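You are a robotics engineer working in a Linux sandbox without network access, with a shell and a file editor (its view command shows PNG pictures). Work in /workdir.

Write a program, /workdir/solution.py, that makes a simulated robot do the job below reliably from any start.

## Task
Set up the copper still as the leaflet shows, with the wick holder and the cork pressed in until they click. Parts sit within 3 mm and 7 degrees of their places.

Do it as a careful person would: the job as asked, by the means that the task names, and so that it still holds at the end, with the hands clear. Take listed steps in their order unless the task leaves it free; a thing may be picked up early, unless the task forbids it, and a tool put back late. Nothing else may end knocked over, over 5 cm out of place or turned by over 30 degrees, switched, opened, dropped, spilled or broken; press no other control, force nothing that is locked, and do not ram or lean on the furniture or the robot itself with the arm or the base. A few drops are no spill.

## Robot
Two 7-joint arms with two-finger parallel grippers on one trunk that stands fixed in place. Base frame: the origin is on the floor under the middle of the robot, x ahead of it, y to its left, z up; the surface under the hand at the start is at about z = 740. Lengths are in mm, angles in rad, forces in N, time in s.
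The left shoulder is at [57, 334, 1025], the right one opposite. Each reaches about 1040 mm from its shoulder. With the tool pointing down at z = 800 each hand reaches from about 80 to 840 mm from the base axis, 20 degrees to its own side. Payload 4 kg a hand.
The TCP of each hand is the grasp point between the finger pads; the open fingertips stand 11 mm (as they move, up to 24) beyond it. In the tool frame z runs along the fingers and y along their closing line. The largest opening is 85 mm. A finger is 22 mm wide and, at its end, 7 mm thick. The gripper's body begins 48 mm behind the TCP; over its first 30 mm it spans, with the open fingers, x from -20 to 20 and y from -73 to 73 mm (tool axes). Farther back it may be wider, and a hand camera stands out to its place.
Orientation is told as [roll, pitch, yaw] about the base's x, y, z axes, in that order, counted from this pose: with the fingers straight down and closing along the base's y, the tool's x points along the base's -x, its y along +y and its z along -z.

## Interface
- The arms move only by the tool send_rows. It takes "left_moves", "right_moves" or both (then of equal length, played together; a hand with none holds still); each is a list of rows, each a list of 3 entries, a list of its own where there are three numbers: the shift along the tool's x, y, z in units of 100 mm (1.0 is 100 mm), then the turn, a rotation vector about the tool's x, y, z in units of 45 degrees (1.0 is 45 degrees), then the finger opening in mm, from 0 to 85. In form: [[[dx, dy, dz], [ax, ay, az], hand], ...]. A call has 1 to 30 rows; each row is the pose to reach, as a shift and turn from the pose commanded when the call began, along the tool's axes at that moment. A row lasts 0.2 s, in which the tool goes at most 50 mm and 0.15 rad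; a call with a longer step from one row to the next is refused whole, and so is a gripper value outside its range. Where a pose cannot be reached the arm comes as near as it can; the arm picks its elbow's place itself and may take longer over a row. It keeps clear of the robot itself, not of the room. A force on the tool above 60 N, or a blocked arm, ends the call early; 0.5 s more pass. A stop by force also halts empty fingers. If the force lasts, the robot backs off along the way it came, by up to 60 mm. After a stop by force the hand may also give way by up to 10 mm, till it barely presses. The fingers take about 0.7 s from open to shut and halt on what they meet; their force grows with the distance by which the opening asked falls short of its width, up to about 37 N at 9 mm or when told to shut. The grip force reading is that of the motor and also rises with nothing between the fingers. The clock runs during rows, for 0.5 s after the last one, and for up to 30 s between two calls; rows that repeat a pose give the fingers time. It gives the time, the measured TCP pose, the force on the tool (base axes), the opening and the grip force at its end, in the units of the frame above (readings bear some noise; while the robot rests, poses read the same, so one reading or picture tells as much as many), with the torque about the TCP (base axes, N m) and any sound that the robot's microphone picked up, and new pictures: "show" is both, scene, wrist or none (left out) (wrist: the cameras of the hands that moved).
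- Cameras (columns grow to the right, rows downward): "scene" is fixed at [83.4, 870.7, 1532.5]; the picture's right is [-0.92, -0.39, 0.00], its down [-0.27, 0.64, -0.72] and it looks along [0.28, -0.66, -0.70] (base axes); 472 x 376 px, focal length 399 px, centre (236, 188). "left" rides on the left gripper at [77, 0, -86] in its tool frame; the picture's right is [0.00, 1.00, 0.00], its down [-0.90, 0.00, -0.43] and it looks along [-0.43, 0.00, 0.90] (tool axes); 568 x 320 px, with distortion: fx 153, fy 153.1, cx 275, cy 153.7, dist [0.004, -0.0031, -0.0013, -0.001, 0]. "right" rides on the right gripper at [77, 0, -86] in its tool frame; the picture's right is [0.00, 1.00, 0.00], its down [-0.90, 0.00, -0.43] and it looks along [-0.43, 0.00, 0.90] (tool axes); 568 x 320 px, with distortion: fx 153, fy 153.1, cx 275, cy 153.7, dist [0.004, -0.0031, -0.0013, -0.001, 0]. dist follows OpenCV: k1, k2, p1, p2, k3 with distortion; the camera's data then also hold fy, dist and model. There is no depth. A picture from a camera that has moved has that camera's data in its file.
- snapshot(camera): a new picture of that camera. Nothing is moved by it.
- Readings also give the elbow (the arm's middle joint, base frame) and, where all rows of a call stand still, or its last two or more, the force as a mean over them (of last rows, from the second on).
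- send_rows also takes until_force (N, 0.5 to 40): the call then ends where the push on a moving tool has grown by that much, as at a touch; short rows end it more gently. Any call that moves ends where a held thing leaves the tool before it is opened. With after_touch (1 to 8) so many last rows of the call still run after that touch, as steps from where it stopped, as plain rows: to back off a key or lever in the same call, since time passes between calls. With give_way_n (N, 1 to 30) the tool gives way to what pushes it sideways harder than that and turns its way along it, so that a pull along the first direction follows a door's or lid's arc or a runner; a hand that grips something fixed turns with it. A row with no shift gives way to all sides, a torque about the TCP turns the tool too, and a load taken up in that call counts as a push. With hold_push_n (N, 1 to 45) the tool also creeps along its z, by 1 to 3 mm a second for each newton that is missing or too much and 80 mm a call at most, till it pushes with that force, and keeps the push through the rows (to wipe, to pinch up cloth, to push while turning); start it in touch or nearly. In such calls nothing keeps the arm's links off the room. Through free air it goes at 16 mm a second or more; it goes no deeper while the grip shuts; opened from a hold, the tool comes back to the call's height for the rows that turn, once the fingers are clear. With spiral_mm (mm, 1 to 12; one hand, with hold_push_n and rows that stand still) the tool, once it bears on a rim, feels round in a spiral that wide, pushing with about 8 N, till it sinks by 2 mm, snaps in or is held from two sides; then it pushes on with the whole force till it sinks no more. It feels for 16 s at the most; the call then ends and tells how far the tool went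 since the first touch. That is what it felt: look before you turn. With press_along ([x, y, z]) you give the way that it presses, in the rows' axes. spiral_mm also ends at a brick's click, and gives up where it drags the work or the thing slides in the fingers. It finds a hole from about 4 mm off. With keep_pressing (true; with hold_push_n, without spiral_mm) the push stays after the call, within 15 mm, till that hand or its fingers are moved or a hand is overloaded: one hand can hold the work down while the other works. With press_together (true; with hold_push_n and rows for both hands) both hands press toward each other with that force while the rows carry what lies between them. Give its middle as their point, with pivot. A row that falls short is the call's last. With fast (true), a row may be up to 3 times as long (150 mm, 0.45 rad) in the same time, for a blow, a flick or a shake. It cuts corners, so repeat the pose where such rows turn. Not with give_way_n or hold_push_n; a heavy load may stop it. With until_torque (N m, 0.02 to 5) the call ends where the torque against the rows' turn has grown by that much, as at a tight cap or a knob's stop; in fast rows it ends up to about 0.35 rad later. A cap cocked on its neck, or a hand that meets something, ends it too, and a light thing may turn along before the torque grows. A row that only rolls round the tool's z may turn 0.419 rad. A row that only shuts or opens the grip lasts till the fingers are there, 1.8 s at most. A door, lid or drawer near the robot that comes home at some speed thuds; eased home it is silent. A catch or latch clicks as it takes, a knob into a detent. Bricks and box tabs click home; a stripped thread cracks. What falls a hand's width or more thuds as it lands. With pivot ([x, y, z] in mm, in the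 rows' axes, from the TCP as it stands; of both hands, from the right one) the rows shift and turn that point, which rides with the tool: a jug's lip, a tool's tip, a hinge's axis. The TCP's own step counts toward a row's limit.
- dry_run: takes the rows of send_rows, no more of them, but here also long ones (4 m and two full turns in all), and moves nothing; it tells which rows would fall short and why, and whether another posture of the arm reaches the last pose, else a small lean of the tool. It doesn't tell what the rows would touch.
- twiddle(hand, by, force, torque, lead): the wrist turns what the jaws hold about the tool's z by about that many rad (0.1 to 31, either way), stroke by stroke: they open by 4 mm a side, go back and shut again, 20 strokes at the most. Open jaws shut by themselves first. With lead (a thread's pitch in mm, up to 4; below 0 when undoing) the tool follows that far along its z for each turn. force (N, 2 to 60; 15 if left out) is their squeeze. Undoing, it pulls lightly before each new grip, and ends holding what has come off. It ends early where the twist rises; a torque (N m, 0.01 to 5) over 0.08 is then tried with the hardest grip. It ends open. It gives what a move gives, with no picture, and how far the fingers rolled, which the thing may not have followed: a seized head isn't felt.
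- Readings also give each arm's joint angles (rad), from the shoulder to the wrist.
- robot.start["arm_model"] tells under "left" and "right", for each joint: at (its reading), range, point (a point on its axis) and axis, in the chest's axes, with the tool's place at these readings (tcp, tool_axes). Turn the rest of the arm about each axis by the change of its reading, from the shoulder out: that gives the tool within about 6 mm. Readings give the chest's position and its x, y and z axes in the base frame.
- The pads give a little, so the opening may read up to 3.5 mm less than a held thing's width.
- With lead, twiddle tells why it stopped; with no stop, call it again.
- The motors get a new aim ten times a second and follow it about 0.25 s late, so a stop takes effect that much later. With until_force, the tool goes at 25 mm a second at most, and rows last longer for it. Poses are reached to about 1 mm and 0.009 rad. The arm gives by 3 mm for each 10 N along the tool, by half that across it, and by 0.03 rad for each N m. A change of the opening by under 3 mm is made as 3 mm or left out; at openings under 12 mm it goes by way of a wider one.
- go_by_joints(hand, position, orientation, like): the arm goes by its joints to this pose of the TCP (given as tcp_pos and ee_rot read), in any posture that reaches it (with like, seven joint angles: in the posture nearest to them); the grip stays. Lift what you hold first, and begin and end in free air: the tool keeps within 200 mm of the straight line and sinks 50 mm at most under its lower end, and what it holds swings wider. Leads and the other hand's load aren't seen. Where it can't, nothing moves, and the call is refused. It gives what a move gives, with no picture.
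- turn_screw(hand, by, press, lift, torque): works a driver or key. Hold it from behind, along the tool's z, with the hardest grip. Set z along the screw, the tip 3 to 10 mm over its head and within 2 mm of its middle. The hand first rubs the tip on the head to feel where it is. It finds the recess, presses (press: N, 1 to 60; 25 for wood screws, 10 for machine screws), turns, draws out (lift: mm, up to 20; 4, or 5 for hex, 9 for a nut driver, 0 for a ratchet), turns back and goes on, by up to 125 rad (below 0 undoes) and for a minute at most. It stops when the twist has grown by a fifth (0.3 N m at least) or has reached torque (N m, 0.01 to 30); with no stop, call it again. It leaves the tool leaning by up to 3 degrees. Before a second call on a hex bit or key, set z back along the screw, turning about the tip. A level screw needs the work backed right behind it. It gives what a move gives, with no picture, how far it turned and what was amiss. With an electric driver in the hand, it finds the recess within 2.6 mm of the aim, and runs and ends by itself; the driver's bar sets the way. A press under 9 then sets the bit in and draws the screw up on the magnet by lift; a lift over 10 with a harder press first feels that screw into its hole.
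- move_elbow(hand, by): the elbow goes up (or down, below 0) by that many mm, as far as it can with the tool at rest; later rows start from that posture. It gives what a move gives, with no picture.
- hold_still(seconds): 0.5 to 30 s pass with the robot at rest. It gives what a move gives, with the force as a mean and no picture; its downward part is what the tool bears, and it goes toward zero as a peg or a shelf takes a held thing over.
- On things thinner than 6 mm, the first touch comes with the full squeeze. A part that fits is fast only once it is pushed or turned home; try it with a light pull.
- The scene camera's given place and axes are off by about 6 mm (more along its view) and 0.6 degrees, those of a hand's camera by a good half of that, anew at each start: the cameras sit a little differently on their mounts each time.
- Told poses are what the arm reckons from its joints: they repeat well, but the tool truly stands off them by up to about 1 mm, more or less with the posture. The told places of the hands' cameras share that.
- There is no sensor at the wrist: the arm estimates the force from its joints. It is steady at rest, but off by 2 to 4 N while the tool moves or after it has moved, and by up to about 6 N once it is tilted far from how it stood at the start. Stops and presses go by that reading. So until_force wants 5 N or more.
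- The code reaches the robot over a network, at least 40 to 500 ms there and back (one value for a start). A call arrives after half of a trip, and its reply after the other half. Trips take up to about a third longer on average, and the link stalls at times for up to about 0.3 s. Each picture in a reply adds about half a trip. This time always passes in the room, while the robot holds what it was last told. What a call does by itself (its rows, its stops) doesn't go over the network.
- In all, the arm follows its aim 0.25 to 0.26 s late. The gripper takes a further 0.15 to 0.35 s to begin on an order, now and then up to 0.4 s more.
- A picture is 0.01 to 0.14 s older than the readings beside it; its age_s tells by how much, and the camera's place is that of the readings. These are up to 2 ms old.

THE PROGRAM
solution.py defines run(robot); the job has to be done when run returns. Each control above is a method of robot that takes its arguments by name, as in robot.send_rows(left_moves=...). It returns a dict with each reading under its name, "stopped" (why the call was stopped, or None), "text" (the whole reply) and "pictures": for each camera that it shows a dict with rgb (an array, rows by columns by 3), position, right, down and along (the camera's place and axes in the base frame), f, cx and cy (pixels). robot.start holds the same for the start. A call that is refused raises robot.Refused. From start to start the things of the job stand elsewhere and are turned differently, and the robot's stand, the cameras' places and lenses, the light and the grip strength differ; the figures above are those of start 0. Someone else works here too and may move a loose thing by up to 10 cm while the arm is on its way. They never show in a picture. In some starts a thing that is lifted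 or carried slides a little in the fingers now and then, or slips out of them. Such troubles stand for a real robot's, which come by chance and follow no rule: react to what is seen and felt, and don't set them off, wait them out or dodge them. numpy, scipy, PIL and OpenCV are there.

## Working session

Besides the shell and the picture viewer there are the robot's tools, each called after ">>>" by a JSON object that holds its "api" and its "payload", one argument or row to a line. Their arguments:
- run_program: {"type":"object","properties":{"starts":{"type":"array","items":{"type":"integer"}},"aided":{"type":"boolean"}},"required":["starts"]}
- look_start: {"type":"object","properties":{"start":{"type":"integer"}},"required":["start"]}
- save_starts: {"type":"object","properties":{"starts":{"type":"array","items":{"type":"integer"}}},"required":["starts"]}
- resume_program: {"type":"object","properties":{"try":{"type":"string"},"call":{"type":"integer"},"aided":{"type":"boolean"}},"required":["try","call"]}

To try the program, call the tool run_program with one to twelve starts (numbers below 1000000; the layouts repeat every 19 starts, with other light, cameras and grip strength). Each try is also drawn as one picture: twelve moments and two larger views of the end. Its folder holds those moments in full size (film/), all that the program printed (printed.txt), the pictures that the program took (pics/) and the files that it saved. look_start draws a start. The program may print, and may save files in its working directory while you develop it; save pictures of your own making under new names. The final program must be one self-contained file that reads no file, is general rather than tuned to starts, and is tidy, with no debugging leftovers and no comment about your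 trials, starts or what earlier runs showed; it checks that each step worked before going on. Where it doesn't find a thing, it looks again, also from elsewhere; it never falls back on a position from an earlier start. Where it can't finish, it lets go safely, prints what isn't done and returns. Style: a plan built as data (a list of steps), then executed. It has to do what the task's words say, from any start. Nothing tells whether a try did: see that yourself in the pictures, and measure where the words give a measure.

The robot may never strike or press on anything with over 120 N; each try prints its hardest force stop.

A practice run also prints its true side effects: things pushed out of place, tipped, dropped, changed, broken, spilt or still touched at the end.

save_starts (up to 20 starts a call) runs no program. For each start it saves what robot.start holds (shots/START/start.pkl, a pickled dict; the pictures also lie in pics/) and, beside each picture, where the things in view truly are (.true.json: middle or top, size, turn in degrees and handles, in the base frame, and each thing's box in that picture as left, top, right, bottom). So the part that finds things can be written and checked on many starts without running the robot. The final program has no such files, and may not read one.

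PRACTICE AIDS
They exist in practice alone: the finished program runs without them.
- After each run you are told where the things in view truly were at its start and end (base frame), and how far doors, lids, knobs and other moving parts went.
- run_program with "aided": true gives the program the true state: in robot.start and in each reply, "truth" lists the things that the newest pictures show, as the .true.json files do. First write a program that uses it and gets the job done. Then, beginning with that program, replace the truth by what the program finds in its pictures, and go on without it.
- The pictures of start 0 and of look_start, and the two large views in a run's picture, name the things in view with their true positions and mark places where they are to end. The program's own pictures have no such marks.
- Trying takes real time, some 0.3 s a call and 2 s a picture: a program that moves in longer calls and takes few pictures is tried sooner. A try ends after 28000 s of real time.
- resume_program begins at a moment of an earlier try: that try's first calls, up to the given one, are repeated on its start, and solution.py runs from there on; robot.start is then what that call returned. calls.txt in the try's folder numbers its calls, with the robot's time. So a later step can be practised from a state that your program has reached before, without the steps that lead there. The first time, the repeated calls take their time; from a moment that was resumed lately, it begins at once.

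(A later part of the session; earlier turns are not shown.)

```bash
cd /workdir && cat src/45_kit.py src/50_room.py
```

```text
# ---------------------------------------------------------------- the parts

def tipped(shape, tilt):
    """The pose of a shape that touches a flat top and is turned about its x by a tilt."""
    rotation = turn([tilt, 0, 0])
    return pose(-UP * (shape.points @ rotation[2]).min(), rotation)


def resting_tilts(shape):
    """The tilts at which a shape can rest on a flat top, from 0 on, and the one from which it falls back to 0."""
    points, middle = shape.points[:, 1:], shape.points.mean(0)[1:]
    is_round = len(shape.lathes) == 1 or shape is COIL
    if is_round:
        profile = np.c_[np.hypot(*shape.points[:, :2].T), points[:, 1]]
        points, middle = np.vstack([profile, profile * (-1, 1)]), middle * (0, 1)
    tilts = np.radians(np.arange(0, 360, 2))
    heights = ((middle - points) @ [np.sin(tilts), np.cos(tilts)]).max(0)
    rests = (np.roll(heights, 1) > heights) & (heights <= np.roll(heights, -1)) & ((tilts < 3.15) | (not is_round))
    return tilts[rests], tilts[np.argmax(np.diff(heights) < 0)]


@dataclass(frozen=True)
class Grip:
    """A line on a part along which the pads can take it, the part's width there, and how much of the line
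    they have to touch.  The fingers come along the part's -z and close along its y, or else along these axes
    turned by a rotation vector.  leans: they may also come at a slant about the line that they close along."""
    width: float
    start: tuple
    end: tuple
    turned: tuple = (0, 0, 0)
    leans: bool = True
    least: float = 5.0


def round_grip(width, low, high, least=5.0):
    return Grip(width, (0, 0, low), (0, 0, high), least=least)


def flat_grip(low, high, inner, outer):
    """On two faces that are square to the part's axis."""
    return Grip(high - low, (0, -inner, (low + high) / 2), (0, -outer, (low + high) / 2), (np.pi / 2, 0, 0), False)


class Kind:
    """A sort of part.  period: the turn about its own axis after which it looks the same (0 for any).
    topples: it is as likely to lie as to stand.  reversible: it is the same upside down."""

    def __init__(self, shape, *grips, period=0.0, topples=False, reversible=False):
        tilts, self.brink = resting_tilts(shape)
        self.shape, self.grips, self.period, self.stands = shape, grips, period, self.brink > 0.28
        self.rests = [tipped(shape, tilt) for tilt in tilts if tilt < 1.6 or not reversible]
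        self.usual = [rest for rest in self.rests if tilt_of(rest) < (1.7 if topples else 0.1)]

    def period_at(self, rest):
        return self.period if abs(rest[2, 2]) > 0.99 else WHOLE


THIRD, WHOLE = 2 * np.pi / 3, 2 * np.pi
LEGS = ["first leg", "second leg", "third leg"]
RACKS = {"leg rack": (LEG_RACK, {name: (x, 0, 14) for name, x in zip(LEGS, (-47, 0, 47))}),
         "pipe rack": (PIPE_RACK, {"pipe": (0, 0, 21)})}
KINDS = {
    "boiler": Kind(BOILER, round_grip(58, 53, 69), round_grip(76, 0, 7)),
    "dome": Kind(DOME, round_grip(20.8, 47, 60), round_grip(51, 0, 10), round_grip(70, 22, 26, 3)),
    "can": Kind(CAN, round_grip(58.4, 8, 94)),
    "column": Kind(COLUMN, round_grip(58, 10, 56)),
    "trivet": Kind(TRIVET, Grip(6.2, (0, -41.6, 0), (0, -41.6, 11.7)), period=THIRD, reversible=True),
    "tripod": Kind(TRIPOD, Grip(56.4, (0, 0, 81), (0, 0, 92), (0, 0, np.pi / 2)), period=THIRD),
    "basket": Kind(BASKET, round_grip(12, 25, 46), round_grip(46.6, 0, 25)),
    "flask": Kind(FLASK, round_grip(34, 0, 32), round_grip(18, 42, 50)),
    "lid": Kind(LID, round_grip(27.6, 8.5, 19.5), round_grip(51, 0, 6), round_grip(59, 6, 8.5, 2)),
    "lamp": Kind(LAMP, round_grip(44, 0, 13), round_grip(20.4, 19, 27)),
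    "sieve": Kind(SIEVE, round_grip(12, 4, 17), round_grip(50.6, 0, 4, 3)),
    "coil": Kind(COIL, round_grip(17.8, 93, 121, 20), round_grip(42, 48, 78, 18), topples=True),
    "funnel": Kind(FUNNEL, round_grip(34, 24, 33), round_grip(8, 0, 12), topples=True),
    "thermometer": Kind(THERMOMETER, round_grip(29.4, 22, 32), flat_grip(22, 32, 3, 14.7), topples=True),
    "wick holder": Kind(WICK, round_grip(18, 8, 18), flat_grip(0, 25, -3.9, 3.9), topples=True),
    "cork": Kind(CORK, round_grip(18.8, 9, 22), flat_grip(0, 22, -5.2, 5.2), topples=True)}
LOOSE = list(KINDS)
KINDS.update(dict.fromkeys(LEGS, Kind(LEG, round_grip(14.8, 12, 52), reversible=True)),
             pipe=Kind(PIPE, *[Grip(10, (-24, 0, 46.4), (0, 0, 48.2), (roll, 0, 0)) for roll in (0, -0.3, 0.3)],
                       period=WHOLE))


def racked(name, gone=()):
    """A rack with the parts that stand in it, taken as one thing."""
    rack, parts = RACKS[name]
    return Kind(joined((rack, (0, 0, 0)), *[(KINDS[part].shape, at) for part, at in parts.items() if part not in gone]),
                period=WHOLE)


# ---------------------------------------------------------------- the room

FAR = 30.0           # clearances are not told apart beyond this
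TALLEST = 100.0      # no part stands higher on the table


class Trouble(Exception):
    """A step did not go as it should."""


class Obstacle:
    """Points to keep away from, by a margin more than from others."""

    def __init__(self, points, margin=0.0):
        self.points, self.margin = np.asarray(points, np.float32), margin
        self.low, self.high = self.points.min(0) - margin, self.points.max(0) + margin

    def near(self, low, high):
        return (self.low < high + FAR).all() and (self.high > low - FAR).all()


class Thing:
    """A shape at its place in the room."""

    def __init__(self, name, shape, place, margin=0.0):
        self.name, self.shape, self.margin = name, shape, margin
        self.put(place)

    def put(self, place):
        self.pose, self.middle = place, carry(place, self.shape.middle)
        self.body = Obstacle(carry(place, self.shape.points), self.margin)


def box_clearance(boxes, points):
    """The least distance from boxes to points, below 0 where a point is inside one."""
    points = points[((points > boxes[:, 0].min(0) - FAR) & (points < boxes[:, 1].max(0) + FAR)).all(1)]
    if not len(points):
        return FAR
    outside = [np.abs(points[:, k, None] - boxes[:, :, k].mean(1)) - np.ptp(boxes[:, :, k], axis=1) / 2
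               for k in range(3)]
    return np.maximum(np.maximum(outside[0], outside[1]), outside[2]).min()


class Room:
    """The table, the walls to its right and behind it, and the things on it that are not in a hand."""

    def __init__(self, table):
        self.table, self.things = table, {}
        self.missing = {}             # the things that are to be looked for, and where they were last
        self.floor = TABLE + 280      # all that has not been found yet is taken to be lower than this
        sides = [(a + b) / 2 for a, b in zip(table, np.roll(table, 1, axis=0))]
        outward = unit(sides - table.mean(0))
        self.walls = [(outward[i], outward[i] @ sides[i]) for i in (outward[:, 1].argmin(), outward[:, 0].argmax())]

    def add(self, thing):
        self.things[thing.name] = thing
        self.missing.pop(thing.name, None)

    def lose(self, thing):
        self.things.pop(thing.name, None)
        self.missing[thing.name], self.floor = thing.middle, TABLE + TALLEST

    def bodies(self, skip=()):
        return [thing.body for thing in self.things.values() if thing not in skip]

    def wall_clearance(self, points):
        sill = np.where(points[:, 2] > TABLE + 230, 28, 8)
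        return min((offset - points[:, :2] @ normal - sill).min() for normal, offset in self.walls)

    def clearance(self, tool, boxes, obstacles, floor):
        """How far boxes that ride with the tool stay from the walls and these obstacles, and thrice
        how far from the floor's height."""
        points = carry(tool, corners(boxes).reshape(-1, 3))
        low, high, back = points.min(0), points.max(0), inverse(tool).astype(np.float32)
        least = min(FAR, 3 * (low[2] - floor), self.wall_clearance(points))
        for obstacle in obstacles:
            if least > 0 and obstacle.near(low, high):
                local = obstacle.points @ back[:3, :3].T + back[:3, 3]
                grown = np.float32(boxes + [[-obstacle.margin], [obstacle.margin]])
                least = min(least, box_clearance(grown, local))
        return least

    def arm_clearance(self, spine, obstacles, radius=52.0):
        """The same for an arm that runs through these points."""
        least = min(FAR, self.wall_clearance(spine) - radius)
        for start, end in zip(spine, spine[1:]):
            low, high, along = np.minimum(start, end) - radius, np.maximum(start, end) + radius, end - start
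            for obstacle in obstacles:
                if obstacle.near(low, high):
                    offsets = obstacle.points - start
                    offsets -= np.outer(np.clip(offsets @ along / (along @ along), 0, 1), along)
                    least = min(least, np.sqrt((offsets ** 2).sum(1).min()) - radius - obstacle.margin)
        return least
```

```bash
cd /workdir && cat src/60_hand.py
```

```text
# ---------------------------------------------------------------- arms

WRIST = np.array([0.0, 0.0, -310.0])      # where the wrist's axes meet, in the tool's frame
ROOMY = 10.0                              # the clearance that is kept on the way
LEEWAY = 0.2                              # the angle that is kept from the joints' ends


class Chain:
    """An arm's joints, to foresee its postures."""

    def __init__(self, model, chest):
        self.rest, self.limits = np.array(model["at"]), np.array(model["range"])
        self.points, self.axes = np.array(model["point"]) + chest, unit(model["axis"])
        self.tool = pose(np.array(model["tcp"]) + chest, np.array(model["tool_axes"]).T)
        self.shoulder = np.r_[self.points[0, :2], self.points[1, 2]]
        self.upper, self.lower = np.linalg.norm(self.points[[3, 5]] - self.points[[1, 3]], axis=1)

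    def forward(self, joints):
        """The tool's pose, and a point on each joint's axis with that axis."""
        rotation, shift, points, axes = np.eye(3), np.zeros(3), [], []
        for point, axis, angle in zip(self.points, self.axes, joints - self.rest):
            points.append(rotation @ point + shift)
            axes.append(rotation @ axis)
            rotation = rotation @ turn(axis * angle)
            shift = points[-1] - rotation @ point
        return pose(shift, rotation) @ self.tool, np.array(points), np.array(axes)

    def spine(self, joints):
        return self.forward(joints)[1][[1, 3, 5, 6]]

    def in_reach(self, goal):
        return 265 < np.linalg.norm(carry(goal, WRIST) - self.shoulder) < self.upper + self.lower - 16

    def step(self, joints, goal, free=1.0):
        """The least change of the free joints that brings the tool to a goal close by, or None."""
        for _ in range(10):
            tool, points, axes = self.forward(joints)
            miss = np.r_[(goal[:3, 3] - tool[:3, 3]) / 300, cv2.Rodrigues(goal[:3, :3] @ tool[:3, :3].T)[0][:, 0]]
            if np.linalg.norm(miss) < 3e-3:
                return joints
            rates = np.vstack([np.cross(axes, tool[:3, 3] - points).T / 300, axes.T]) * free
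            change = rates.T @ np.linalg.solve(rates @ rates.T + 1e-4 * np.eye(6), miss)
            joints = joints + change / max(1, 2 * np.abs(change).max())
        return None

    def posture(self, goal):
        """The joints that bring the tool to the goal with the elbow straight up, or None."""
        if not self.in_reach(goal):
            return None
        out = carry(goal, WRIST) - self.shoulder
        a, b, c = self.upper, self.lower, np.linalg.norm(out)
        pitch = np.arccos(out[2] / c) - np.arccos((a * a + c * c - b * b) / (2 * a * c))
        bend = np.arccos((c * c - a * a - b * b) / (2 * a * b))
        point = np.arctan2(goal[:2, 2] @ unit(out[:2]), goal[2, 2]) % (2 * np.pi)
        joints = np.array([np.arctan2(out[1], out[0]) * self.axes[0, 2], pitch, 0, bend, 0, point - pitch - bend, 0])
        tool, _, axes = self.forward(joints)
        joints[6] = np.arctan2(np.cross(tool[:3, 0], goal[:3, 0]) @ axes[6], tool[:3, 0] @ goal[:3, 0])
        joints = self.step(joints, goal, np.arange(7) != 2)
        return None if joints is None else wrap(joints)

    def arc(self, postures, goal, pace):
        """The tool's poses, row by row, on an even way of the joints through these postures."""
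        tools = [self.forward(joints)[0] for a, b in zip(postures, postures[1:])
                 for joints in np.linspace(a, b, int(np.abs(b - a).max() / 0.1) + 2)[1:]]
        tools = [self.forward(postures[0])[0], *tools[:-1], goal]
        return [p for a, b in zip(tools, tools[1:]) for p in between(a, b, pace - 6, 0.12)]

    def leeway(self, joints):
        """The least angle that is left to any joint's end.  A stretched elbow or wrist counts as one,
        and so does an upper arm that stands upright and twisted, as it may swing round from there."""
        if joints is None:
            return -1.0
        return min((joints - self.limits[:, 0]).min(), (self.limits[:, 1] - joints).min(),
                   joints[3] - 0.15, joints[5] - 0.1, 0.7 + 2 * abs(joints[1]) - abs(joints[2]))


def between(start, goal, pace, swing=0.14):
    """Evenly spaced poses after the start up to the goal, at most a pace and a swing apart."""
    shift, spin = goal[:3, 3] - start[:3, 3], turn_vector(goal[:3, :3] @ start[:3, :3].T)
    count = max(1, int(np.ceil(max(np.linalg.norm(shift) / pace, np.linalg.norm(spin) / swing))))
    return [pose(start[:3, 3] + shift * s, turn(spin * s) @ start[:3, :3])
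            for s in np.arange(1, count + 1) / count]


def sweep(start, goal, corners_on_way, yaw, pace):
    """Poses from the start over some points to the goal, resting a row at each of them.  The tool turns
    on the legs that are not upright, going round the vertical by the given yaw."""
    points = np.array([start[:3, 3], *corners_on_way, goal[:3, 3]])
    legs = np.diff(points, axis=0)
    level = np.linalg.norm(legs[:, :2], axis=1) + 1e-3 * (np.arange(len(legs)) == len(legs) // 2)
    marks = np.r_[0, np.cumsum(level) / level.sum()]
    lean = turn_vector(turn(-UP * yaw) @ goal[:3, :3] @ start[:3, :3].T)
    poses = []
    for point, leg, before, after in zip(points, legs, marks, marks[1:]):
        count = np.ceil(max(np.linalg.norm(leg) / pace, (after - before) * np.linalg.norm(UP * yaw + lean) / 0.125))
        for s in np.arange(1, count + 1) / max(count, 1):
            share = before + s * (after - before)
            poses.append(pose(point + s * leg, turn(UP * yaw * share) @ turn(lean * share) @ start[:3, :3]))
        poses += poses[-1:] * int(count > 0)
    return poses[:-1] or [goal]


class Link:
    """The robot, the newest of its readings, and how many clicks it has heard."""

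    def __init__(self, robot):
        self.robot, self.readings, self.clicks = robot, robot.start, 0

    def call(self, control, **arguments):
        try:
            reply = getattr(self.robot, control)(**arguments)
        except self.robot.Refused as reason:
            raise Trouble(f"{control} was refused: {reason}") from reason
        if "left_tcp_pos" in reply:
            self.readings = reply
        self.clicks += any(sound in str(reply.get("heard")) for sound in ("snap", "click"))
        return reply


class Hand:
    """One arm with its gripper and camera.  It moves only while the other one is parked."""

    def __init__(self, link, name):
        self.link, self.name, self.mount = link, name, Mount()
        self.side = 1 if name == "left" else -1
        self.chain = Chain(link.readings["arm_model"][name], np.array(link.readings["chest position"]))
        self.aim, self.opening = self.pose, 85.0
        self.room = self.other = None
        self.load = self.hold = None      # the thing in the fingers, and its pose in the tool's frame
        self.home = pose((345, 55 + 345 * self.side, 1070), tool_axes(self.side * np.pi / 2))
        self.aloft = self.chain.posture(self.home) * (1, 0, 0, 0, 0, 0, 1) + (0, 0, 0, 1.35, 0, 0.45, 0)
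        spine = np.vstack([self.chain.spine(self.aloft), self.chain.forward(self.aloft)[0][:3, 3]])
        self.parked = Obstacle(np.vstack([np.linspace(a, b, 12) for a, b in zip(spine, spine[1:])]), 75)
        self.foot = Obstacle(self.chain.shoulder + np.outer(np.arange(-300, 30, 30), UP), 60)
        self.is_parked = self.adrift = False
        self.failures = 0      # at the present step

    def reading(self, what):
        return np.array(self.link.readings[f"{self.name}_{what}"], float)

    @property
    def pose(self):
        return pose(self.reading("tcp_pos"),
                    Rotation.from_euler("xyz", self.reading("ee_rot")).as_matrix() @ tool_axes(0))

    @property
    def gap(self):
        return float(self.reading("finger_gap"))

    # -- what is in the way

    def boxes(self):
        """Boxes round the hand: with its load, which may slide a little, or else at the opening
        that it has and the one that it is to have."""
        boxes = [finger_boxes(self.gap), HAND_BOXES]
        if self.load:
            points = self.load.shape.points
            for slab in np.array_split(carry(self.hold, points[np.argsort(points[:, 2])]), 3):
                boxes.append([[slab.min(0) - (7, 0, 0), slab.max(0) + (7, 0, 9)]])
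        elif abs(self.opening - self.gap) > 3:
            boxes.append(finger_boxes(self.opening))
        return np.vstack(boxes)

    def clearance(self, tool, boxes, floor=None):
        obstacles = [*self.room.bodies(), self.other.parked, self.other.foot, self.foot]
        return self.room.clearance(tool, boxes, obstacles, floor or self.room.floor)

    def has_room(self, tool, opening):
        """Whether the hand itself can be at a pose and open there."""
        boxes = np.vstack([finger_boxes(self.gap), finger_boxes(opening), HAND_BOXES])
        return self.clearance(tool, boxes, TABLE - 1) > -1 and self.ease(self.chain.posture(tool)) > LEEWAY / 2

    def ease(self, joints, margin=5.0):
        """The leeway of a posture; below 0 if the arm comes within the margin of something in it."""
        leeway, obstacles = self.chain.leeway(joints), [*self.room.bodies(), self.other.parked]
        if leeway > 0 and self.room.arm_clearance(self.chain.spine(joints), obstacles) < margin:
            return -1.0
        return leeway

    def passable(self, poses, margin):
        """Whether the hand can go through these poses from where it is.  Straight above the way's ends
        it keeps the margin, or the room that it has at them; from there on more and more."""
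        boxes, joints = self.boxes(), self.reading("joint angles")
        if not all(map(self.chain.in_reach, poses[2:])):
            return False
        ends = [(end, min(margin, self.clearance(end, boxes) - 1)) for end in (self.aim, poses[-1])]
        for p in (p for a, b in zip([self.aim, *poses], poses) for p in between(a, b, 2 * ROOMY)):
            needs = [least + np.linalg.norm((p - end)[:2, 3]) / 8 + 15 * np.linalg.norm((p - end)[:3, :3])
                     for end, least in ends]
            if self.clearance(p, boxes) < min(ROOMY, *needs):
                return False
        least = min(LEEWAY / 2, self.ease(joints) - 0.02)
        for p in poses:
            joints = self.chain.step(joints, p)
            if joints is None or self.ease(joints) < least:
                return False
        return True

    def route(self, goal, patience=0):
        """Rows that lead to the goal, as low and as short as there is room for, or None."""
        there = self.chain.posture(goal)
        if there is None:
            return None
        here, start = self.reading("joint angles"), self.aim
        swing = (there - here) @ (1, 0, -1, 0, 0, 0, 1) * self.chain.axes[0, 2]      # roughly the turn about the vertical
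        yaw = swing + wrap(heading_of(goal) - heading_of(start) - swing)
        a, b = start[:3, 3], goal[:3, 3]
        top = max(a[2], b[2])
        ways = [[]] + [[(*a[:2], top + up), (*b[:2], top + up)] for up in (0, 35, 70, 120, 180)]
        chance, pace = np.random.default_rng(0), 36 if self.load else 46
        detours, postures = [], [there]
        for _ in range(patience):
            bearing, out = self.side * chance.uniform(-1.1, 0.5), chance.uniform(300, 580)
            hub = (*(self.chain.shoulder[:2] + out * np.array([np.cos(bearing), np.sin(bearing)])),
                   chance.uniform(860, 1130))
            detours.append([a + UP * chance.choice([0, 30, 70]), hub, b + UP * chance.choice([0, 30, 70])])
            postures.append((here + there) / 2 + chance.normal((0, -0.3, 0, 0, 0, 0, 0), 0.25))
        detours.sort(key=lambda way: np.linalg.norm(np.diff([a, *way, b], axis=0), axis=1).sum())
        for margin in (ROOMY, 2.0):
            for poses in itertools.chain((sweep(start, goal, way, yaw, pace) for way in ways + detours),
                                         (self.chain.arc([here, via, there], goal, pace) for via in postures)):
                if self.passable(poses, margin):
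                    return poses
        return None

    # -- moving

    def send(self, poses, **options):
        """One call of rows.  Returns the reply; "done" in it tells that no stop or limit cut it short."""
        steps = [inverse(self.aim) @ p for p in poses]
        rows = [[(s[:3, 3] / 100).tolist(), (turn_vector(s[:3, :3]) / (np.pi / 4)).tolist(), float(self.opening)]
                for s in steps]
        reply = self.link.call("send_rows", **{f"{self.name}_moves": rows}, **options)
        reply["done"] = not reply["stopped"] and "out of reach" not in reply["text"]
        if reply["done"]:
            self.aim = poses[-1]
        elif "until_force" in options:
            way = unit((poses[-1] - self.aim)[:3, 3])
            self.aim = shifted(self.aim, way * (way @ (self.pose - self.aim)[:3, 3]))
        else:
            self.aim = self.pose
        self.adrift |= not reply["done"]
        self.mind_load(reply)
        return reply

    def mind_load(self, reply):
        thing = self.load
        if thing:
            thing.put(self.pose @ self.hold)
            if "left the tool" in (reply["stopped"] or "") or self.gap < 2.5:
                self.load = None
                self.room.lose(thing)
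                raise Trouble(f"the {thing.name} slipped out of the fingers")

    def follow(self, poses):
        for row in range(0, len(poses), 23):
            reply = self.send(poses[row:row + 23])
            if not reply["done"]:
                raise Trouble(f"the {self.name} arm was stopped: {reply['stopped'] or 'out of reach'}")

    def feel_to(self, goal, pace, force):
        """Straight toward a pose till the push grows by that force; returns how far above it the tool is."""
        poses = between(self.aim, goal, pace)
        for row in range(0, len(poses), 30):
            if not self.send(poses[row:row + 30], until_force=force)["done"]:
                break
        return self.pose[2, 3] - goal[2, 3]

    def clear_above(self, tool, least=0.0):
        """The lowest pose straight above a tool's from which the hand can travel, or else the roomiest in reach."""
        boxes, tried = self.boxes(), []
        for above in (shifted(tool, UP * up) for up in np.arange(least, 200, 5)):
            if tried and (tried[-1][0] > ROOMY + 2 or self.chain.leeway(self.chain.posture(above)) < LEEWAY / 2):
                break
            tried.append((self.clearance(above, boxes), above))
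        return max(tried, key=first)[1]

    def rise(self):
        goal = self.clear_above(self.aim, 10 + max(0.0, (self.pose - self.aim)[2, 3]))
        self.follow(list(filter(self.chain.in_reach, between(self.aim, goal, 14))))
        if self.adrift:      # after a stop or a push, where the arm is told to be is only roughly known
            self.by_joints(self.aim, self.reading("joint angles"))

    def by_joints(self, goal, like):
        turned_by = Rotation.from_matrix(goal[:3, :3] @ tool_axes(0)).as_euler("xyz")
        reply = self.link.call("go_by_joints", hand=self.name, position=goal[:3, 3].tolist(),
                               orientation=turned_by.tolist(), like=like.tolist())
        self.aim, self.adrift = self.pose if reply["stopped"] else goal, False
        self.mind_load(reply)

    def settle_elbow(self, goal):
        """To the goal, with the elbow straight up."""
        self.by_joints(goal, self.chain.posture(goal))

    def push(self, force, poses=None, **options):
        """Presses straight down with a force, where it stands or while it goes through some poses."""
        reply = self.send(poses or [self.aim] * 10, hold_push_n=force,
                          press_along=(-UP @ self.aim[:3, :3]).tolist(), **options)
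        self.aim, self.adrift = self.pose, True
        return reply

    def wiggle(self):
        """Presses lightly while it goes round a small circle and twists to and fro."""
        angles = np.linspace(0, 2 * WHOLE, 25)[1:]
        swell = np.minimum(np.minimum(angles, angles[-1] - angles) / 2, 1)
        return self.push(8, [moved(self.aim, size * np.array([1.3 * np.cos(a), 1.3 * np.sin(a), 0, 0, 0, 0.02 * np.sin(1.5 * a)]),
                                   self.load.middle) for a, size in zip(angles, swell)])

    def mind_elbow(self):
        """Brings the elbow up again if it has swung to the side."""
        if abs(self.reading("joint angles")[2]) > 0.5:
            if self.clearance(self.aim, self.boxes()) > 2 * ROOMY and self.chain.posture(self.aim) is not None:
                self.settle_elbow(self.aim)
            else:
                self.mind_load(self.link.call("move_elbow", hand=self.name, by=300))

    def travel(self, goal, poses=None):
        """To any pose in free air."""
        if not poses:
            self.take_turn()
            poses = self.route(goal, 60)
        if not poses:
            raise Trouble(f"the {self.name} arm finds no free way")
        self.follow(poses)
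        self.mind_elbow()

    def park(self):
        """Lifts the arm high above the table, out of the other one's way."""
        if not self.is_parked:
            if np.linalg.norm((self.home - self.aim)[:3, 3]) > 1:
                self.mind_elbow()
                self.follow(self.route(self.home, 100) or between(self.aim, self.home, 20))
            self.by_joints(self.chain.forward(self.aloft)[0], self.aloft)
            self.is_parked = True

    def take_turn(self):
        self.other.park()
        if self.is_parked:
            self.settle_elbow(self.home)
            self.is_parked = False
        self.mind_elbow()

    def grip(self, opening):
        self.opening = opening
        return self.send([self.aim])

    # -- looking

    def look(self):
        reply = self.link.call("snapshot", camera=self.name)
        return Shot(reply["pictures"][self.name], self.pose, self.gap, self.mount, bool(self.load))

    def look_at(self, target, distance, slant=0.0, facing=None):
        """A picture of a point from about that distance, along a line about that far off the vertical,
        if it can be had.  facing: the yaw that the line should have."""
        self.take_turn()
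        options = []
        for yaw, far, off, steep in itertools.product(
                np.arange(12) * np.pi / 6 + (facing or 0), (1, 1.25, 1.6, 2.1),
                (-0.15, -0.45, 0.1), {slant, -slant, 0.3, -0.3, 0.6, -0.6, 0.9}):
            axes = tool_axes(yaw, steep + off)
            line = turn(UP * yaw) @ (np.sin(steep), 0, -np.cos(steep))
            tool = pose(target - far * distance * line - axes @ CAMERA_AT, axes)
            cost = (2.5 * np.log(far) + 3.5 * abs(abs(steep) - slant) + 0.5 * abs(off + 0.1) + 0.3 * abs(steep + off)
                    + np.linalg.norm(tool[:3, 3] - self.aim[:3, 3]) / 600
                    + (0.12 * (3 - np.trace(axes.T @ self.aim[:3, :3])) if facing is None
                       else 1.2 * abs(wrap(yaw + np.pi * (steep < 0) - facing))))
            if self.chain.in_reach(tool):
                options.append((cost, tool))
        boxes, tries = self.boxes(), 0
        for _, tool in sorted(options, key=lambda option: option[0]):
            if self.clearance(tool, boxes) > ROOMY + 2 and self.ease(self.chain.posture(tool)) > LEEWAY + 0.1:
                poses, tries = self.route(tool, 10), tries + 1
                if poses:
                    self.travel(tool, poses)
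                    return self.look()
                if tries > 12:
                    break
        raise Trouble(f"the {self.name} camera can't get a view")
```

```bash
cd /workdir && cat src/65_search.py src/70_survey.py
```

```text
# ---------------------------------------------------------------- telling the parts apart

ON_TABLE = np.array([1, 1, 0, 0, 0, 0])
TURNING = np.array([0, 0, 0, 0, 0, 1])
LIKELY, SURE = 0.33, 0.45      # qualities of a match


def home_in(kind, place, shots, hiders, span=None):
    """From a rough place of a resting part to the true one; returns the quality (up to 1) and the pose."""
    shape, turns = kind.shape, kind.period_at(place) > 0
    shots = best_views(shots, carry(place, shape.points), 3)
    suits, place = slide(shape, place, shots, span or 6 + shape.reach / 4, hiders)
    if suits < 0.15:
        return 0.0, place
    if turns:
        centre = carry(place, shape.points.mean(0))
        place = max((slide(shape, moved(place, TURNING * yaw * min(0.3, 12 / shape.reach), centre), shots, 5, hiders)
                     for yaw in (-1, -0.5, 0, 0.5, 1)), key=first)[1]
    place, support = fit(shape, place, shots, 4 * ON_TABLE + 0.15 * TURNING * turns, hiders, (2.5, 2, 1.5, 1, 1))
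    return (support + slide(shape, place, shots, 0, hiders)[0]) / 2, place


def fit_widely(shape, place, shots, hiders, turns, span):
    """Fits a shape to pictures, the first from above.  As like edges lie side by side, it also starts from turns
    and from shifts by up to the span.  Returns the pose, at the height that it had, and the share of edges that fit."""
    middle = carry(place, shape.middle)

    def tried(start):
        found, support = fit(shape, start, shots, (3, 3, 2, 0, 0, 0.1 * turns), hiders)
        ray = carry(found, shape.middle) - shots[0].eye      # a picture tells the way to a thing better than how far it is
        level = shifted(found, ray / ray[2] * (place - found)[2, 3])
        far = np.linalg.norm(carry(level, shape.middle) - middle)
        return support + 0.3 * slide(shape, found, shots, 0, hiders)[0] - 0.06 * far / span, level, support

    ring = [np.array([np.cos(a), np.sin(a), 0, 0, 0, 0]) for a in np.arange(6) * np.pi / 3]
    twists = [TURNING * yaw * min(0.2, 9 / shape.reach) for yaw in (-3, -2, -1, 1, 2, 3) if turns]
    best = tried(place)
    for motions in ([span * way for way in ring], twists, [span / 2 * way for way in ring], twists[2:4]):
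        start = best[1]
        best = max([best, *(tried(moved(start, motion, carry(start, shape.points.mean(0)))) for motion in motions)], key=first)
    return best[1:]


def poses_at(kind, rests, spot, shots, hiders):
    """The three ways of resting with its middle near a spot that suit the pictures best."""
    shots, tried = best_views(shots, spot + kind.shape.points - kind.shape.middle, 2), []
    for rest in rests:
        for yaw in np.arange(0, kind.period_at(rest) + 0.01, min(0.55, 20 / kind.shape.reach)):
            place = pose(yaw=yaw) @ rest
            place[:3, 3] += np.r_[(spot - carry(place, kind.shape.middle))[:2], TABLE]
            tried.append(slide(kind.shape, place, shots, 6 + kind.shape.reach / 4, hiders))
            if tried[0][0] < 0 and len(tried) > 3 and max(tried, key=first)[0] < 0:
                break
    return [place for _, place in sorted(tried, key=first)[-3:]]


def guesses_for(name, kind, rests, evidence, shots, hiders):
    """Places where a part may be, as (quality, thing)."""
    places = []
    for rest in rests:
        places += [place for score, place in evidence.matches(kind.shape, rest, kind.period_at(rest), 3) if score > 0.04]
    if kind.shape.reach < 40 and len(rests) > 1:
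        spots = []
        for middle in [carry(place, kind.shape.middle) for place in places] + evidence.spots(2):
            if all(np.linalg.norm((middle - spot)[:2]) > 12 for spot in spots):
                spots.append(middle)
        places = [place for spot in spots for place in poses_at(kind, rests, spot, shots, hiders)]
    else:
        places += [moved(place, TURNING * np.pi, carry(place, kind.shape.middle))
                   for place in places if kind.period_at(place) > THIRD]
    fits = [home_in(kind, place, shots, hiders) for place in places]
    return [(quality, Thing(name, kind.shape, place)) for quality, place in fits if quality > LIKELY]


def overlap(one, other):
    """Whether the middle of the smaller of two things lies within the larger one, seen from above."""
    small, large = sorted((one, other), key=lambda thing: thing.shape.reach)
    hull = cv2.convexHull(np.ascontiguousarray(large.body.points[:, :2]))
    return cv2.pointPolygonTest(hull, tuple(map(float, small.middle[:2])), True) > -2


def identify(kinds, evidence, shots, known, any_rest=False):
    """Finds parts of these named kinds one by one, the surest first; returns them as (quality, thing)."""
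    found, guesses, known = [], {}, list(known)
    while True:
        missing = [name for name in kinds if all(name != thing.name for _, thing in found)]
        for name in missing:
            if name not in guesses:
                rests = kinds[name].rests if any_rest else kinds[name].usual
                guesses[name] = [guess for guess in guesses_for(name, kinds[name], rests, evidence, shots, known)
                                 if not any(overlap(guess[1], other) for other in known)]
        if not any(guesses[name] for name in missing):
            return found
        found.append(max((guess for name in missing for guess in guesses[name]), key=first))
        known.append(found[-1][1])
        known[-1].q = (found[-1][0], sorted([(round(g[0], 2), g[1].name) for n in missing for g in guesses[n] if overlap(g[1], known[-1]) and (g[1].name != known[-1].name or g[1].pose[:3, 2] @ known[-1].pose[:3, 2] < 0.9 or 'rack' in g[1].name and g[1].pose[:3, 0] @ known[-1].pose[:3, 0] < 0.9)])[-1:])  # DEV
        evidence.rule_out(evidence.inside(known[-1].body.points))
        guesses = {name: [guess for guess in guesses[name] if not overlap(guess[1], known[-1])] for name in missing}
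        if max((guess[0] for rest in guesses.values() for guess in rest), default=0) < SURE + 0.1:
            guesses = {name: rest for name, rest in guesses.items() if rest and max(rest, key=first)[0] > SURE}


def gone_from(shot, thing, hiders):
    """Whether a picture has a good view of a thing's place and does not show it there."""
    points, way = carry(thing.pose, thing.shape.points[::7]), shot.eye - thing.middle
    if np.linalg.norm(way) > 200 + 5 * thing.shape.reach or unit(way)[2] < 0.6:
        return False
    if (shot.sees(shot.project(points)) & ~hidden(points, shot.eye, hiders)).mean() < 0.7:
        return False
    return slide(thing.shape, thing.pose, [shot], 5, hiders)[0] < 0.05


# ---------------------------------------------------------------- getting to know the table

def best_fit(evidence, shots, shape, rest, period, outline=None, count=4):
    """Of a large shape's likeliest places the one where its edges fit best, as (quality, pose)."""
    found = [(0.0, None)]
    for score, place in evidence.matches(shape, rest, period, count):
        place, support = fit(outline or shape, place, shots, 15 * ON_TABLE + 0.1 * TURNING, spreads=(4, 3, 2, 1.5, 1))
        found.append((score + support, place))
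    return max(found, key=lambda pair: pair[0])


class Crew:
    """Both hands, and what is known of the room."""

    def __init__(self, robot):
        self.link = Link(robot)
        self.hands = [Hand(self.link, "left"), Hand(self.link, "right")]
        self.hands[0].other, self.hands[1].other = self.hands[::-1]
        self.room = None
        self.fitted = []           # the parts that sit on the board
        self.unracked = set()      # those that have left their racks
        self.doubted = set()       # those that have been given up for lost before
        self.chance = np.random.default_rng(0)

    def others(self, thing):
        return [other for other in self.room.things.values() if other is not thing]

    def nearest(self, point):
        return sorted(self.hands, key=lambda hand: np.linalg.norm(point[:2] - hand.chain.shoulder[:2]))

    def overview(self):
        """Finds the table, the leaflet and the board from high above."""
        shots = [hand.look() for hand in self.hands]
        for hand in self.hands:
            hand.settle_elbow(hand.home)
            shots.append(hand.look())
        for slant in (0.6, 0.9, 0.3):
            self.know_table(Evidence(shots, (0, -1000), (1400, 1100), 6, 0).table())
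            middle = self.room.table.mean(0)
            for hand in self.hands:
                shots.append(hand.look_at(np.r_[middle + (120, 130 * hand.side), TABLE + 60], 450, slant, -0.4 * hand.side))
            evidence = Evidence(shots, (0, -1000), (1400, 1100), 6, 110)
            self.know_table(evidence.table())
            evidence.rule_out(~evidence.inside(self.room.table))
            upright, leaflet = best_fit(evidence, shots, LEAFLET_FOOT, pose(yaw=-0.7) @ LEAFLET_REST, 1.4, LEAFLET)
            flat, board = best_fit(evidence, shots, BOARD, np.eye(4), 2 * np.pi)
            note("overview", self.room.table.min(0).round(), self.room.table.max(0).round(), round(upright, 2), leaflet[:2, 3].round(), round(flat, 2), board[:2, 3].round(), round(np.degrees(yaw_of(board))))  # DEV
            if min(upright, flat) > 0.55:
                self.room.add(Thing("leaflet", LEAFLET, leaflet, 8))
                self.room.add(Thing("board", BOARD, board))
                self.room.floor = TABLE + TALLEST
                return
        raise Trouble("the board or the leaflet is not to be seen")

    def know_table(self, table):
        if table is None:
            raise Trouble("the table is not to be seen")
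        self.room = Room(table)
        for hand in self.hands:
            hand.room = self.room

    def move_board(self, place):
        """The board is at this place, and with it all that sits on it."""
        board, place = self.room.things["board"], pose((*place[:2, 3], TABLE), yaw=yaw_of(place))
        for thing in (self.room.things[name] for name in self.fitted):
            thing.put(place @ inverse(board.pose) @ thing.pose)
        board.put(place)

    def find_board(self, hand):
        """Finds the board anew, from high above."""
        board = self.room.things["board"]
        shots = [hand.look_at(board.middle, 420, slant) for slant in (0.0, 0.5)]
        evidence = Evidence(shots, board.middle[:2] - 330, board.middle[:2] + 330, 6, 110)
        quality, place = best_fit(evidence, shots, BOARD, np.eye(4), WHOLE)
        note("seek", "board", round(quality, 2), place[:2, 3] - board.pose[:2, 3]) if place is not None else 0  # DEV
        if quality < 0.55:
            raise Trouble("the board is not to be seen")
        self.move_board(place @ pose(yaw=np.pi * (place[:3, 0] @ board.pose[:3, 0] < 0)))

    def calibrate(self, hand):
        """Corrects how the hand's camera sits, by views of the board from several sides."""
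        board = self.room.things["board"]
        for more in (0, 0.3, -0.3):
            bearing = np.arctan2(*(board.middle - hand.chain.shoulder)[1::-1]) + more
            shots = [hand.look_at(board.middle, 210, slant, bearing + hand.side * yaw)
                     for yaw, slant in ((0.6, 0.7), (1.6, 0.15), (3.0, 0.0), (4.4, 0.3), (5.5, 0.55))]
            fits = []
            for flip in (0, np.pi):
                hand.mount.fix = np.eye(4)
                place, support = fit(BOARD, board.pose @ pose(yaw=flip), shots, 10 * ON_TABLE + 0.05 * TURNING,
                                     mount=hand.mount, spreads=(9, 7, 6, 5, 4, 3, 2, 1.5, 1, 1, 0.7))
                fits.append((support, place, hand.mount.fix))
            support, place, hand.mount.fix = max(fits, key=first)
            note("calibrate", [round(f[0], 2) for f in fits], place[:2, 3].round(1), hand.mount.fix[:3, 3].round(1), np.degrees(turn_vector(hand.mount.fix[:3, :3])).round(2))  # DEV
            if support > 0.5:
                self.move_board(place)
                return shots
            hand.mount.fix = np.eye(4)
            self.find_board(hand)
        raise Trouble(f"the {hand.name} camera's views of the board do not agree")

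    def scan(self, hand, scatter=0.0):
        """Pictures from above of the hand's half of the table, from places that are scattered by so much."""
        low, high = self.room.table.min(0), self.room.table.max(0)
        leaflet, shots = self.room.things["leaflet"], []
        for column, y in enumerate((low[1] + high[1]) / 2 + hand.side * np.array([95, 290, 485])):
            for x in (low[0] + np.array([90, 275, 460]))[::1 if column % 2 else -1]:
                target = np.r_[(x, y) + self.chance.uniform(-scatter, scatter, 2), TABLE + 20]
                behind, beside, _ = carry(inverse(pose(leaflet.pose[:3, 3], yaw=yaw_of(leaflet.pose))), target)
                if abs(beside) < 210 and behind > -40:
                    target[0] -= behind + 40
                shots.append(hand.look_at(target, 235))
        return shots

    def recognise(self, shots, any_rest, low=(0, -2000), high=(2000, 2000)):
        """Enters those of the missing things that these pictures show within a stretch of the table."""
        room = self.room
        evidence = Evidence(shots, np.maximum(low, room.table.min(0) - (50, 0)), np.minimum(high, room.table.max(0)),
                            2.5, TALLEST, room.things.values(), room.table)
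        racks = {name: racked(name, self.unracked) for name in room.missing if name in RACKS}
        for _, whole in identify(racks, evidence, shots, room.things.values()):
            rack, parts = RACKS[whole.name]
            room.add(Thing(whole.name, rack, whole.pose))
            for name in sorted(parts.keys() - self.unracked):
                room.add(Thing(name, KINDS[name].shape, whole.pose @ pose(parts[name])))
        loose = {name: KINDS[name] for name in room.missing if name in KINDS}
        for _, thing in identify(loose, evidence, shots, room.things.values(), any_rest):
            room.add(thing)
            note("seek", thing.name, round(_, 2), thing.pose[:3, 3], np.degrees(tilt_of(thing.pose)).round()) if any_rest else 0  # DEV

    def rack_of(self, name):
        """The name of the rack that a part still stands in, or else its own."""
        return next((rack for rack, (_, parts) in RACKS.items() if name in parts.keys() - self.unracked), name)

    def lose(self, thing):
        """Gives a thing up for lost; the first time, together with the rack that it stands in."""
        if thing.name in self.doubted:
            self.unracked.add(thing.name)
        self.doubted.add(thing.name)
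        whole = self.room.things[self.rack_of(thing.name)]
        for name in [name for name in self.room.things if self.rack_of(name) == whole.name]:
            del self.room.things[name]
        self.room.lose(whole)

    def take_stock(self, shots):
        """Gives up for lost what one of these pictures shows not to be in its place on the table."""
        for name in [name for name in [*RACKS, *LOOSE] if name not in [*self.fitted, *self.doubted]]:
            thing = self.room.things.get(name)
            if thing and any(gone_from(shot, thing, self.others(thing)) for shot in shots):
                self.lose(thing)
        if self.room.missing:
            raise Trouble(f"the {' and the '.join(self.room.missing)} got out of place")

    def seek(self):
        """Looks for the missing things: round where they were, then all over the table."""
        room = self.room
        for around in [around for around in room.missing.values() if around is not None]:
            hand, bearing = self.nearest(around)[0], self.chance.uniform(0, WHOLE)
            offsets = [(0, 0, 0), *(turn(UP * bearing) @ offset for offset in thirds(80))]
            shots = [hand.look_at(np.r_[(around + offset)[:2], TABLE + 20], 235) for offset in offsets]
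            self.recognise(shots, True, around[:2] - 220, around[:2] + 220)
        for scatter in (30, 60):
            if room.missing:
                self.recognise([shot for hand in self.hands for shot in self.scan(hand, scatter)], True)
        note("TROUBLE", "not found", *room.missing) if room.missing else 0  # DEV
        room.missing, room.floor = {}, TABLE + 15

    def survey(self):
        """Finds all that is on the table."""
        self.overview()
        shots = [shot for hand in self.hands[::-1] for shot in self.calibrate(hand) + self.scan(hand)]
        self.room.missing = dict.fromkeys([*RACKS, *LOOSE])
        self.recognise(shots, False)
        with contextlib.suppress(Trouble):
            self.take_stock(shots)
        self.seek()
```

```bash
cd /workdir && cat src/75_grasp.py src/80_plan.py
```

```text
# ---------------------------------------------------------------- choosing how to take a part

@dataclass(eq=False)
class Hold:
    """One way of having a part in the fingers: the tool's pose in the part's frame, the part's width,
    and the middle of where the pads touch it."""
    cost: float
    shape: Shape
    tool: np.ndarray
    width: float
    pivot: np.ndarray

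    @cached_property
    def clean(self):
        """Whether nothing but the pads touches the part."""
        boxes = np.vstack([finger_boxes(self.width + 3), HAND_BOXES])
        return box_clearance(boxes, carry(inverse(self.tool), self.shape.points)) > 1


@dataclass
class Berth:
    """Where a part is while it is taken or let go of, and how wide the fingers open there."""
    cost: float
    place: np.ndarray
    opening: float


@dataclass
class Transfer:
    """Which hand takes a part how, where from and where to."""
    cost: float
    hand: Hand
    hold: Hold
    start: Berth
    end: Berth


@lru_cache(maxsize=None)
def holds_of(kind):
    """The ways in which the pads get a good line on a part, in families that have the tool turned alike."""
    families = []
    for grip in kind.grips:
        line, tip = np.linspace(grip.start, grip.end, 60), fingertip(grip.width)
        span = np.linalg.norm(line[-1] - line[0])
        step = 1.5 if span < 14 else 3.0
        offsets = np.array(list(itertools.product(np.arange(-12, 13, step), (0,), np.arange(-3, 9 + min(span, 20), step))))
        for flip, lean in itertools.product((0, np.pi) if kind.period or not grip.leans else (0,),
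                                            np.arange(-10, 11) / 4 if grip.leans else (0,)):
            axes, family = turn(grip.turned) @ tool_axes(flip, lean), []
            x, _, z = np.moveaxis((line - line[-1]) @ axes - offsets[:, None], -1, 0)
            touches = (np.abs(x) < PAD - 1) & (z < -1) & (z > -30)
            for i in np.flatnonzero(touches.mean(1) * span > grip.least):
                aside, deep = x[i, touches[i]].mean(), -z[i, touches[i]].mean()
                cost = 10 / (touches[i].mean() * span) + (aside / 8) ** 2 + 2 / deep + deep / 60
                family.append(Hold(cost, kind.shape, pose(line[-1] + axes @ (offsets[i] - UP * tip), axes),
                                   grip.width, line[touches[i]].mean(0)))
            families.append(sorted(family, key=lambda hold: hold.cost))
    return [family for family in families if family]


def spins_of(kind, place):
    """The poses that a part at this place has when it is turned into itself."""
    if kind.period:
        return [place @ pose(yaw=yaw) for yaw in np.arange(0, WHOLE - 0.1, kind.period)]
    level, count = (np.arctan2(place[2, 1], place[2, 0]), 96) if tilt_of(place) > 0.1 else (-yaw_of(place), 36)
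    return [place @ pose(yaw=level + yaw) for yaw in np.arange(count) * WHOLE / count]


@lru_cache(maxsize=None)
def hand_skin(width, opening):
    """Points on the open fingers; and on the whole hand, with the fingertips as they close to a width."""
    fingers = np.vstack([skin(*box, 4.0) for box in finger_boxes(opening)[[0, 1, 5, 6]]])
    coarse = np.vstack([finger_boxes(opening)[[2, 3, 4, 7, 8, 9]], HAND_BOXES]) + [[-3], [3]]
    others = [skin(*box, 4.0) for box in finger_boxes(width)[::5]] + [skin(*box, 12.0) for box in coarse]
    return len(fingers), np.vstack([fingers, *others]).T.astype(np.float32)


class Site:
    """A place where a part is to be taken or left, straight from above.  It keeps how high
    the hand has to stay round it, for several clearances."""
    CLEARANCES, DREADS = (1.5, 3, 5, 8), (np.inf, 4.0, 1.0, 0.3, 0.0)
    SPAN = 330

    def __init__(self, room, thing, place, rise=50.0):
        self.kind, self.rise = KINDS[thing.name], rise
        self.places = np.array(spins_of(self.kind, place))
        self.corner = np.r_[place[:2, 3] - self.SPAN - 0.5, 0]
        others = self.relief(np.vstack([body.points + UP * 2 * body.margin for body in room.bodies([thing])]), 13)
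        self.heights = np.stack([cv2.dilate(others, disc(c)).ravel() + c / 2.5 for c in self.CLEARANCES])
        self.own = cv2.dilate(self.relief(carry(place, thing.shape.points), 5), disc(1)).ravel()
        self.turns, self.strain, self.berth = map(lru_cache(maxsize=None), (self.turns, self.strain, self.berth))

    def relief(self, points, gap):
        """The greatest height of the points over each square millimetre, with narrow gaps closed."""
        heights = np.full((2 * self.SPAN,) * 2, TABLE, np.float32)
        cells = (points - self.corner)[:, :2].astype(int)
        within = ((cells >= 0) & (cells < 2 * self.SPAN)).all(1)
        np.maximum.at(heights, tuple(cells[within].T), points[within, 2].astype(np.float32))
        return cv2.morphologyEx(heights, cv2.MORPH_CLOSE, np.ones((gap, gap)))

    def crowding(self, tool, width, opening):
        """What it costs that the hand comes near to things."""
        fingers, points = hand_skin(width, opening)
        x, y, z = np.float32(tool[:3, :3]) @ points + np.float32(tool[:3, 3] - self.corner)[:, None]
        cells = x.astype(int) * 2 * self.SPAN + y.astype(int)
        if (z[:fingers] < self.own.take(cells[:fingers])).any():
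            return np.inf
        return self.DREADS[(z > self.heights.take(cells, axis=1, mode="clip")).all(1).sum()]

    def turns(self, hand, lead):
        """The part's spins that suit a family of holds, the likeliest first, with what their slants cost."""
        tools = self.places @ lead.tool
        outward = unit((tools[0, :3, 3] - hand.chain.shoulder) * (1, 1, 0))
        tilts, rolls = np.arccos(np.clip(-tools[:, 2, 2], -1, 1)), np.abs(tools[:, 2, 1])
        costs = 0.7 * tilts ** 2 + 0.1 * (1 - tools[:, :3, 0] @ outward) + 5 * rolls ** 2
        return [(costs[i], i) for i in np.argsort(costs) if tilts[i] < 1.65 and rolls[i] < 0.55]

    def strain(self, hand, lead, spin):
        """What the arm's posture costs for a family of holds, down there and above."""
        tools = [shifted(self.places[spin] @ lead.tool, UP * up) for up in (self.rise, 0)]
        if not hand.chain.in_reach(tools[0]) or hand.clearance(tools[0], HAND_BOXES) < ROOMY + 2:
            return np.inf
        postures = [hand.chain.posture(tool) for tool in tools]
        for margin, cost in ((25, 0.0), (8, 2.5)):
            ease = min(hand.ease(joints, margin) for joints in postures)
            if ease > 0:
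                return cost + 2 * max(0, 0.55 - ease) if ease > LEEWAY else np.inf
        return np.inf

    def berth(self, hand, lead, hold):
        """The best way for a hand to be here with a hold, or None."""
        best, limit = None, 8.0
        tips = carry(hold.tool, corners(finger_boxes(hold.width)[::5]).reshape(-1, 3))
        lowest = (self.places[:, 2, :3] @ tips.T).min(1) + self.places[:, 2, 3]
        for slant, spin in self.turns(hand, lead):
            if slant >= limit:
                break
            base = slant + self.strain(hand, lead, spin) if lowest[spin] > TABLE + 0.6 else np.inf
            for extra, pinch in ((6, 1.2), (10, 0.3), (15, 0.0)):
                if base + pinch < limit:
                    opening = min(max(hold.width + extra, 14), 85)
                    cost = base + pinch + self.crowding(self.places[spin] @ hold.tool, hold.width, opening)
                    if cost < limit:
                        best, limit = Berth(cost, self.places[spin], opening), cost - 0.03
        return best


def plan_transfer(hands, here, there, limit, backward=False):
    """The best way under the limit for one of the hands to bring a part from one site to another, or None.
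    backward: the second site is the likelier one to rule a hold out."""
    best, options = None, []
    for family, hand in itertools.product(holds_of(here.kind), hands):
        turns = [site.turns(hand, family[0]) for site in (here, there)]
        if all(turns):
            whim = hand.failures // 2 * (1 + np.sin(1e3 * family[0].cost * hand.failures))      # after failures, try otherwise
            options.append((family[0].cost + turns[0][0][0] + turns[1][0][0] + whim, family, hand))
    for least, family, hand in sorted(options, key=first):
        sites, lead = (there, here) if backward else (here, there), family[0]
        if least >= limit or not all(any(site.strain(hand, lead, spin) < np.inf for _, spin in site.turns(hand, lead))
                                     for site in sites):
            continue
        for hold in family:
            cost, berths = least + hold.cost - lead.cost, []
            for site in sites:
                berth = cost < limit and hold.clean and site.berth(hand, lead, hold)
                cost += berth.cost - site.turns(hand, lead)[0][0] if berth else np.inf
                berths.append(berth)
            if cost < limit:
                best, limit = Transfer(cost, hand, hold, *berths[::-1 if backward else 1]), 0.93 * cost
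    return best


def free_spots(room, thing):
    """Open places on the table, those that are roomy and near to the thing first."""
    others = np.vstack([body.points[::3, :2] for body in room.bodies([thing])])
    low, high = room.table.min(0) + 70, room.table.max(0) - 110
    grid = np.stack(np.meshgrid(*[np.arange(a, b, 25) for a, b in zip(low, high)]), -1).reshape(-1, 2)
    free = cKDTree(others).query(grid)[0] - thing.shape.reach
    worth = (np.minimum(free, 110) - np.linalg.norm(grid - thing.middle[:2], axis=1) / 8
             - np.maximum(np.linalg.norm(np.abs(grid) - (57, 250), axis=1) - 520, 0))
    spots = []
    for i in np.argsort(-worth):
        if free[i] > 20 and len(spots) < 6 and all(np.linalg.norm(grid[i] - spot) > 90 for spot in spots):
            spots.append(grid[i])
    return spots


def stops_at(room, thing, spot, rest):
    """The sites on a spot of the table where a thing rests so, turned this way and that."""
    for yaw in np.arange(0, max(KINDS[thing.name].period_at(rest), 0.1), np.pi / 3):
        place = pose(yaw=yaw) @ rest
        yield Site(room, thing, shifted(place, (*(spot - carry(place, thing.shape.middle)[:2]), TABLE)))


def plan_standing_up(hands, thing, here, limit):
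    """The best way to stand a thing up, where it lies or in the open, or None."""
    best, room = None, hands[0].room
    for spot in [thing.middle[:2], *free_spots(room, thing)[:3]]:
        stop = next(stops_at(room, thing, spot, here.kind.rests[0]))
        best = plan_transfer(hands, here, stop, 0.9 * best.cost if best else limit) or best
    return best


def plan_relay(hands, thing, here, there, limit):
    """The best way to set a thing down in the open so that it can be brought on from there, or None.
    With no site to bring it to, it is to be stood up on the spot."""
    best, room, rests = None, hands[0].room, here.kind.rests
    like_now = sorted(rests, key=lambda rest: abs(tilt_of(rest) - min(tilt_of(thing.pose), np.pi / 2)))
    for rest, spot in itertools.product(like_now, free_spots(room, thing)):
        goal = there or next(stops_at(room, thing, spot, rests[0]))
        for stop in stops_at(room, thing, spot, rest):
            relay = plan_transfer(hands, here, stop, limit - 1.5)
            onward = relay and plan_transfer(hands, stop, goal, limit - relay.cost, backward=True)
            if onward:
                best, limit = relay, 0.9 * (relay.cost + onward.cost)
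                best.total = relay.cost + onward.cost  # DEV
        if best:
            return best
    return None


# ---------------------------------------------------------------- the plan

@dataclass(frozen=True)
class Step:
    """A part, the things that take it, where its origin ends on the board, and how deep it goes into them."""
    part: str
    onto: tuple
    seat: tuple
    depth: float
    clicks: bool = False


ATTEMPTS = 12      # at each step

PLAN = [
    Step("lamp", ("board",), (BOILER_X, 0, 18), 3.5),
    Step("flask", ("board",), (COOLER_X, 0, 18), 3.5),
    Step("wick holder", ("lamp",), (BOILER_X, 0, 37), 8, clicks=True),
    Step("funnel", ("flask",), (COOLER_X, 0, 56), 12),
    *[Step(leg, ("board",), tuple(socket), 12) for leg, socket in zip(LEGS, thirds(52, BOILER_X, 20))],
    Step("trivet", ("board",), (BOILER_X, 0, 72), 12),
    Step("tripod", ("board",), (COOLER_X, 0, 18), 8),
    Step("boiler", ("trivet",), (BOILER_X, 0, 76), 8),
    Step("can", ("tripod",), (COOLER_X, 0, 102), 8),
    Step("sieve", ("boiler",), (BOILER_X, 0, 131), 14),
    Step("coil", ("can",), (COOLER_X, 0, 92), 20),
    Step("column", ("boiler",), (BOILER_X, 0, 135), 10),
    Step("lid", ("coil",), (COOLER_X, 0, 190), 28),
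    Step("basket", ("column",), (BOILER_X, 0, 153), 38),
    Step("dome", ("column",), (BOILER_X, 0, 181), 10),
    Step("pipe", ("dome", "coil"), (5, 0, 209), 10),
    Step("cork", ("pipe",), (BOILER_X, 0, 258), 9, clicks=True),
    Step("thermometer", ("cork",), (BOILER_X, 0, 258), 22)]
```

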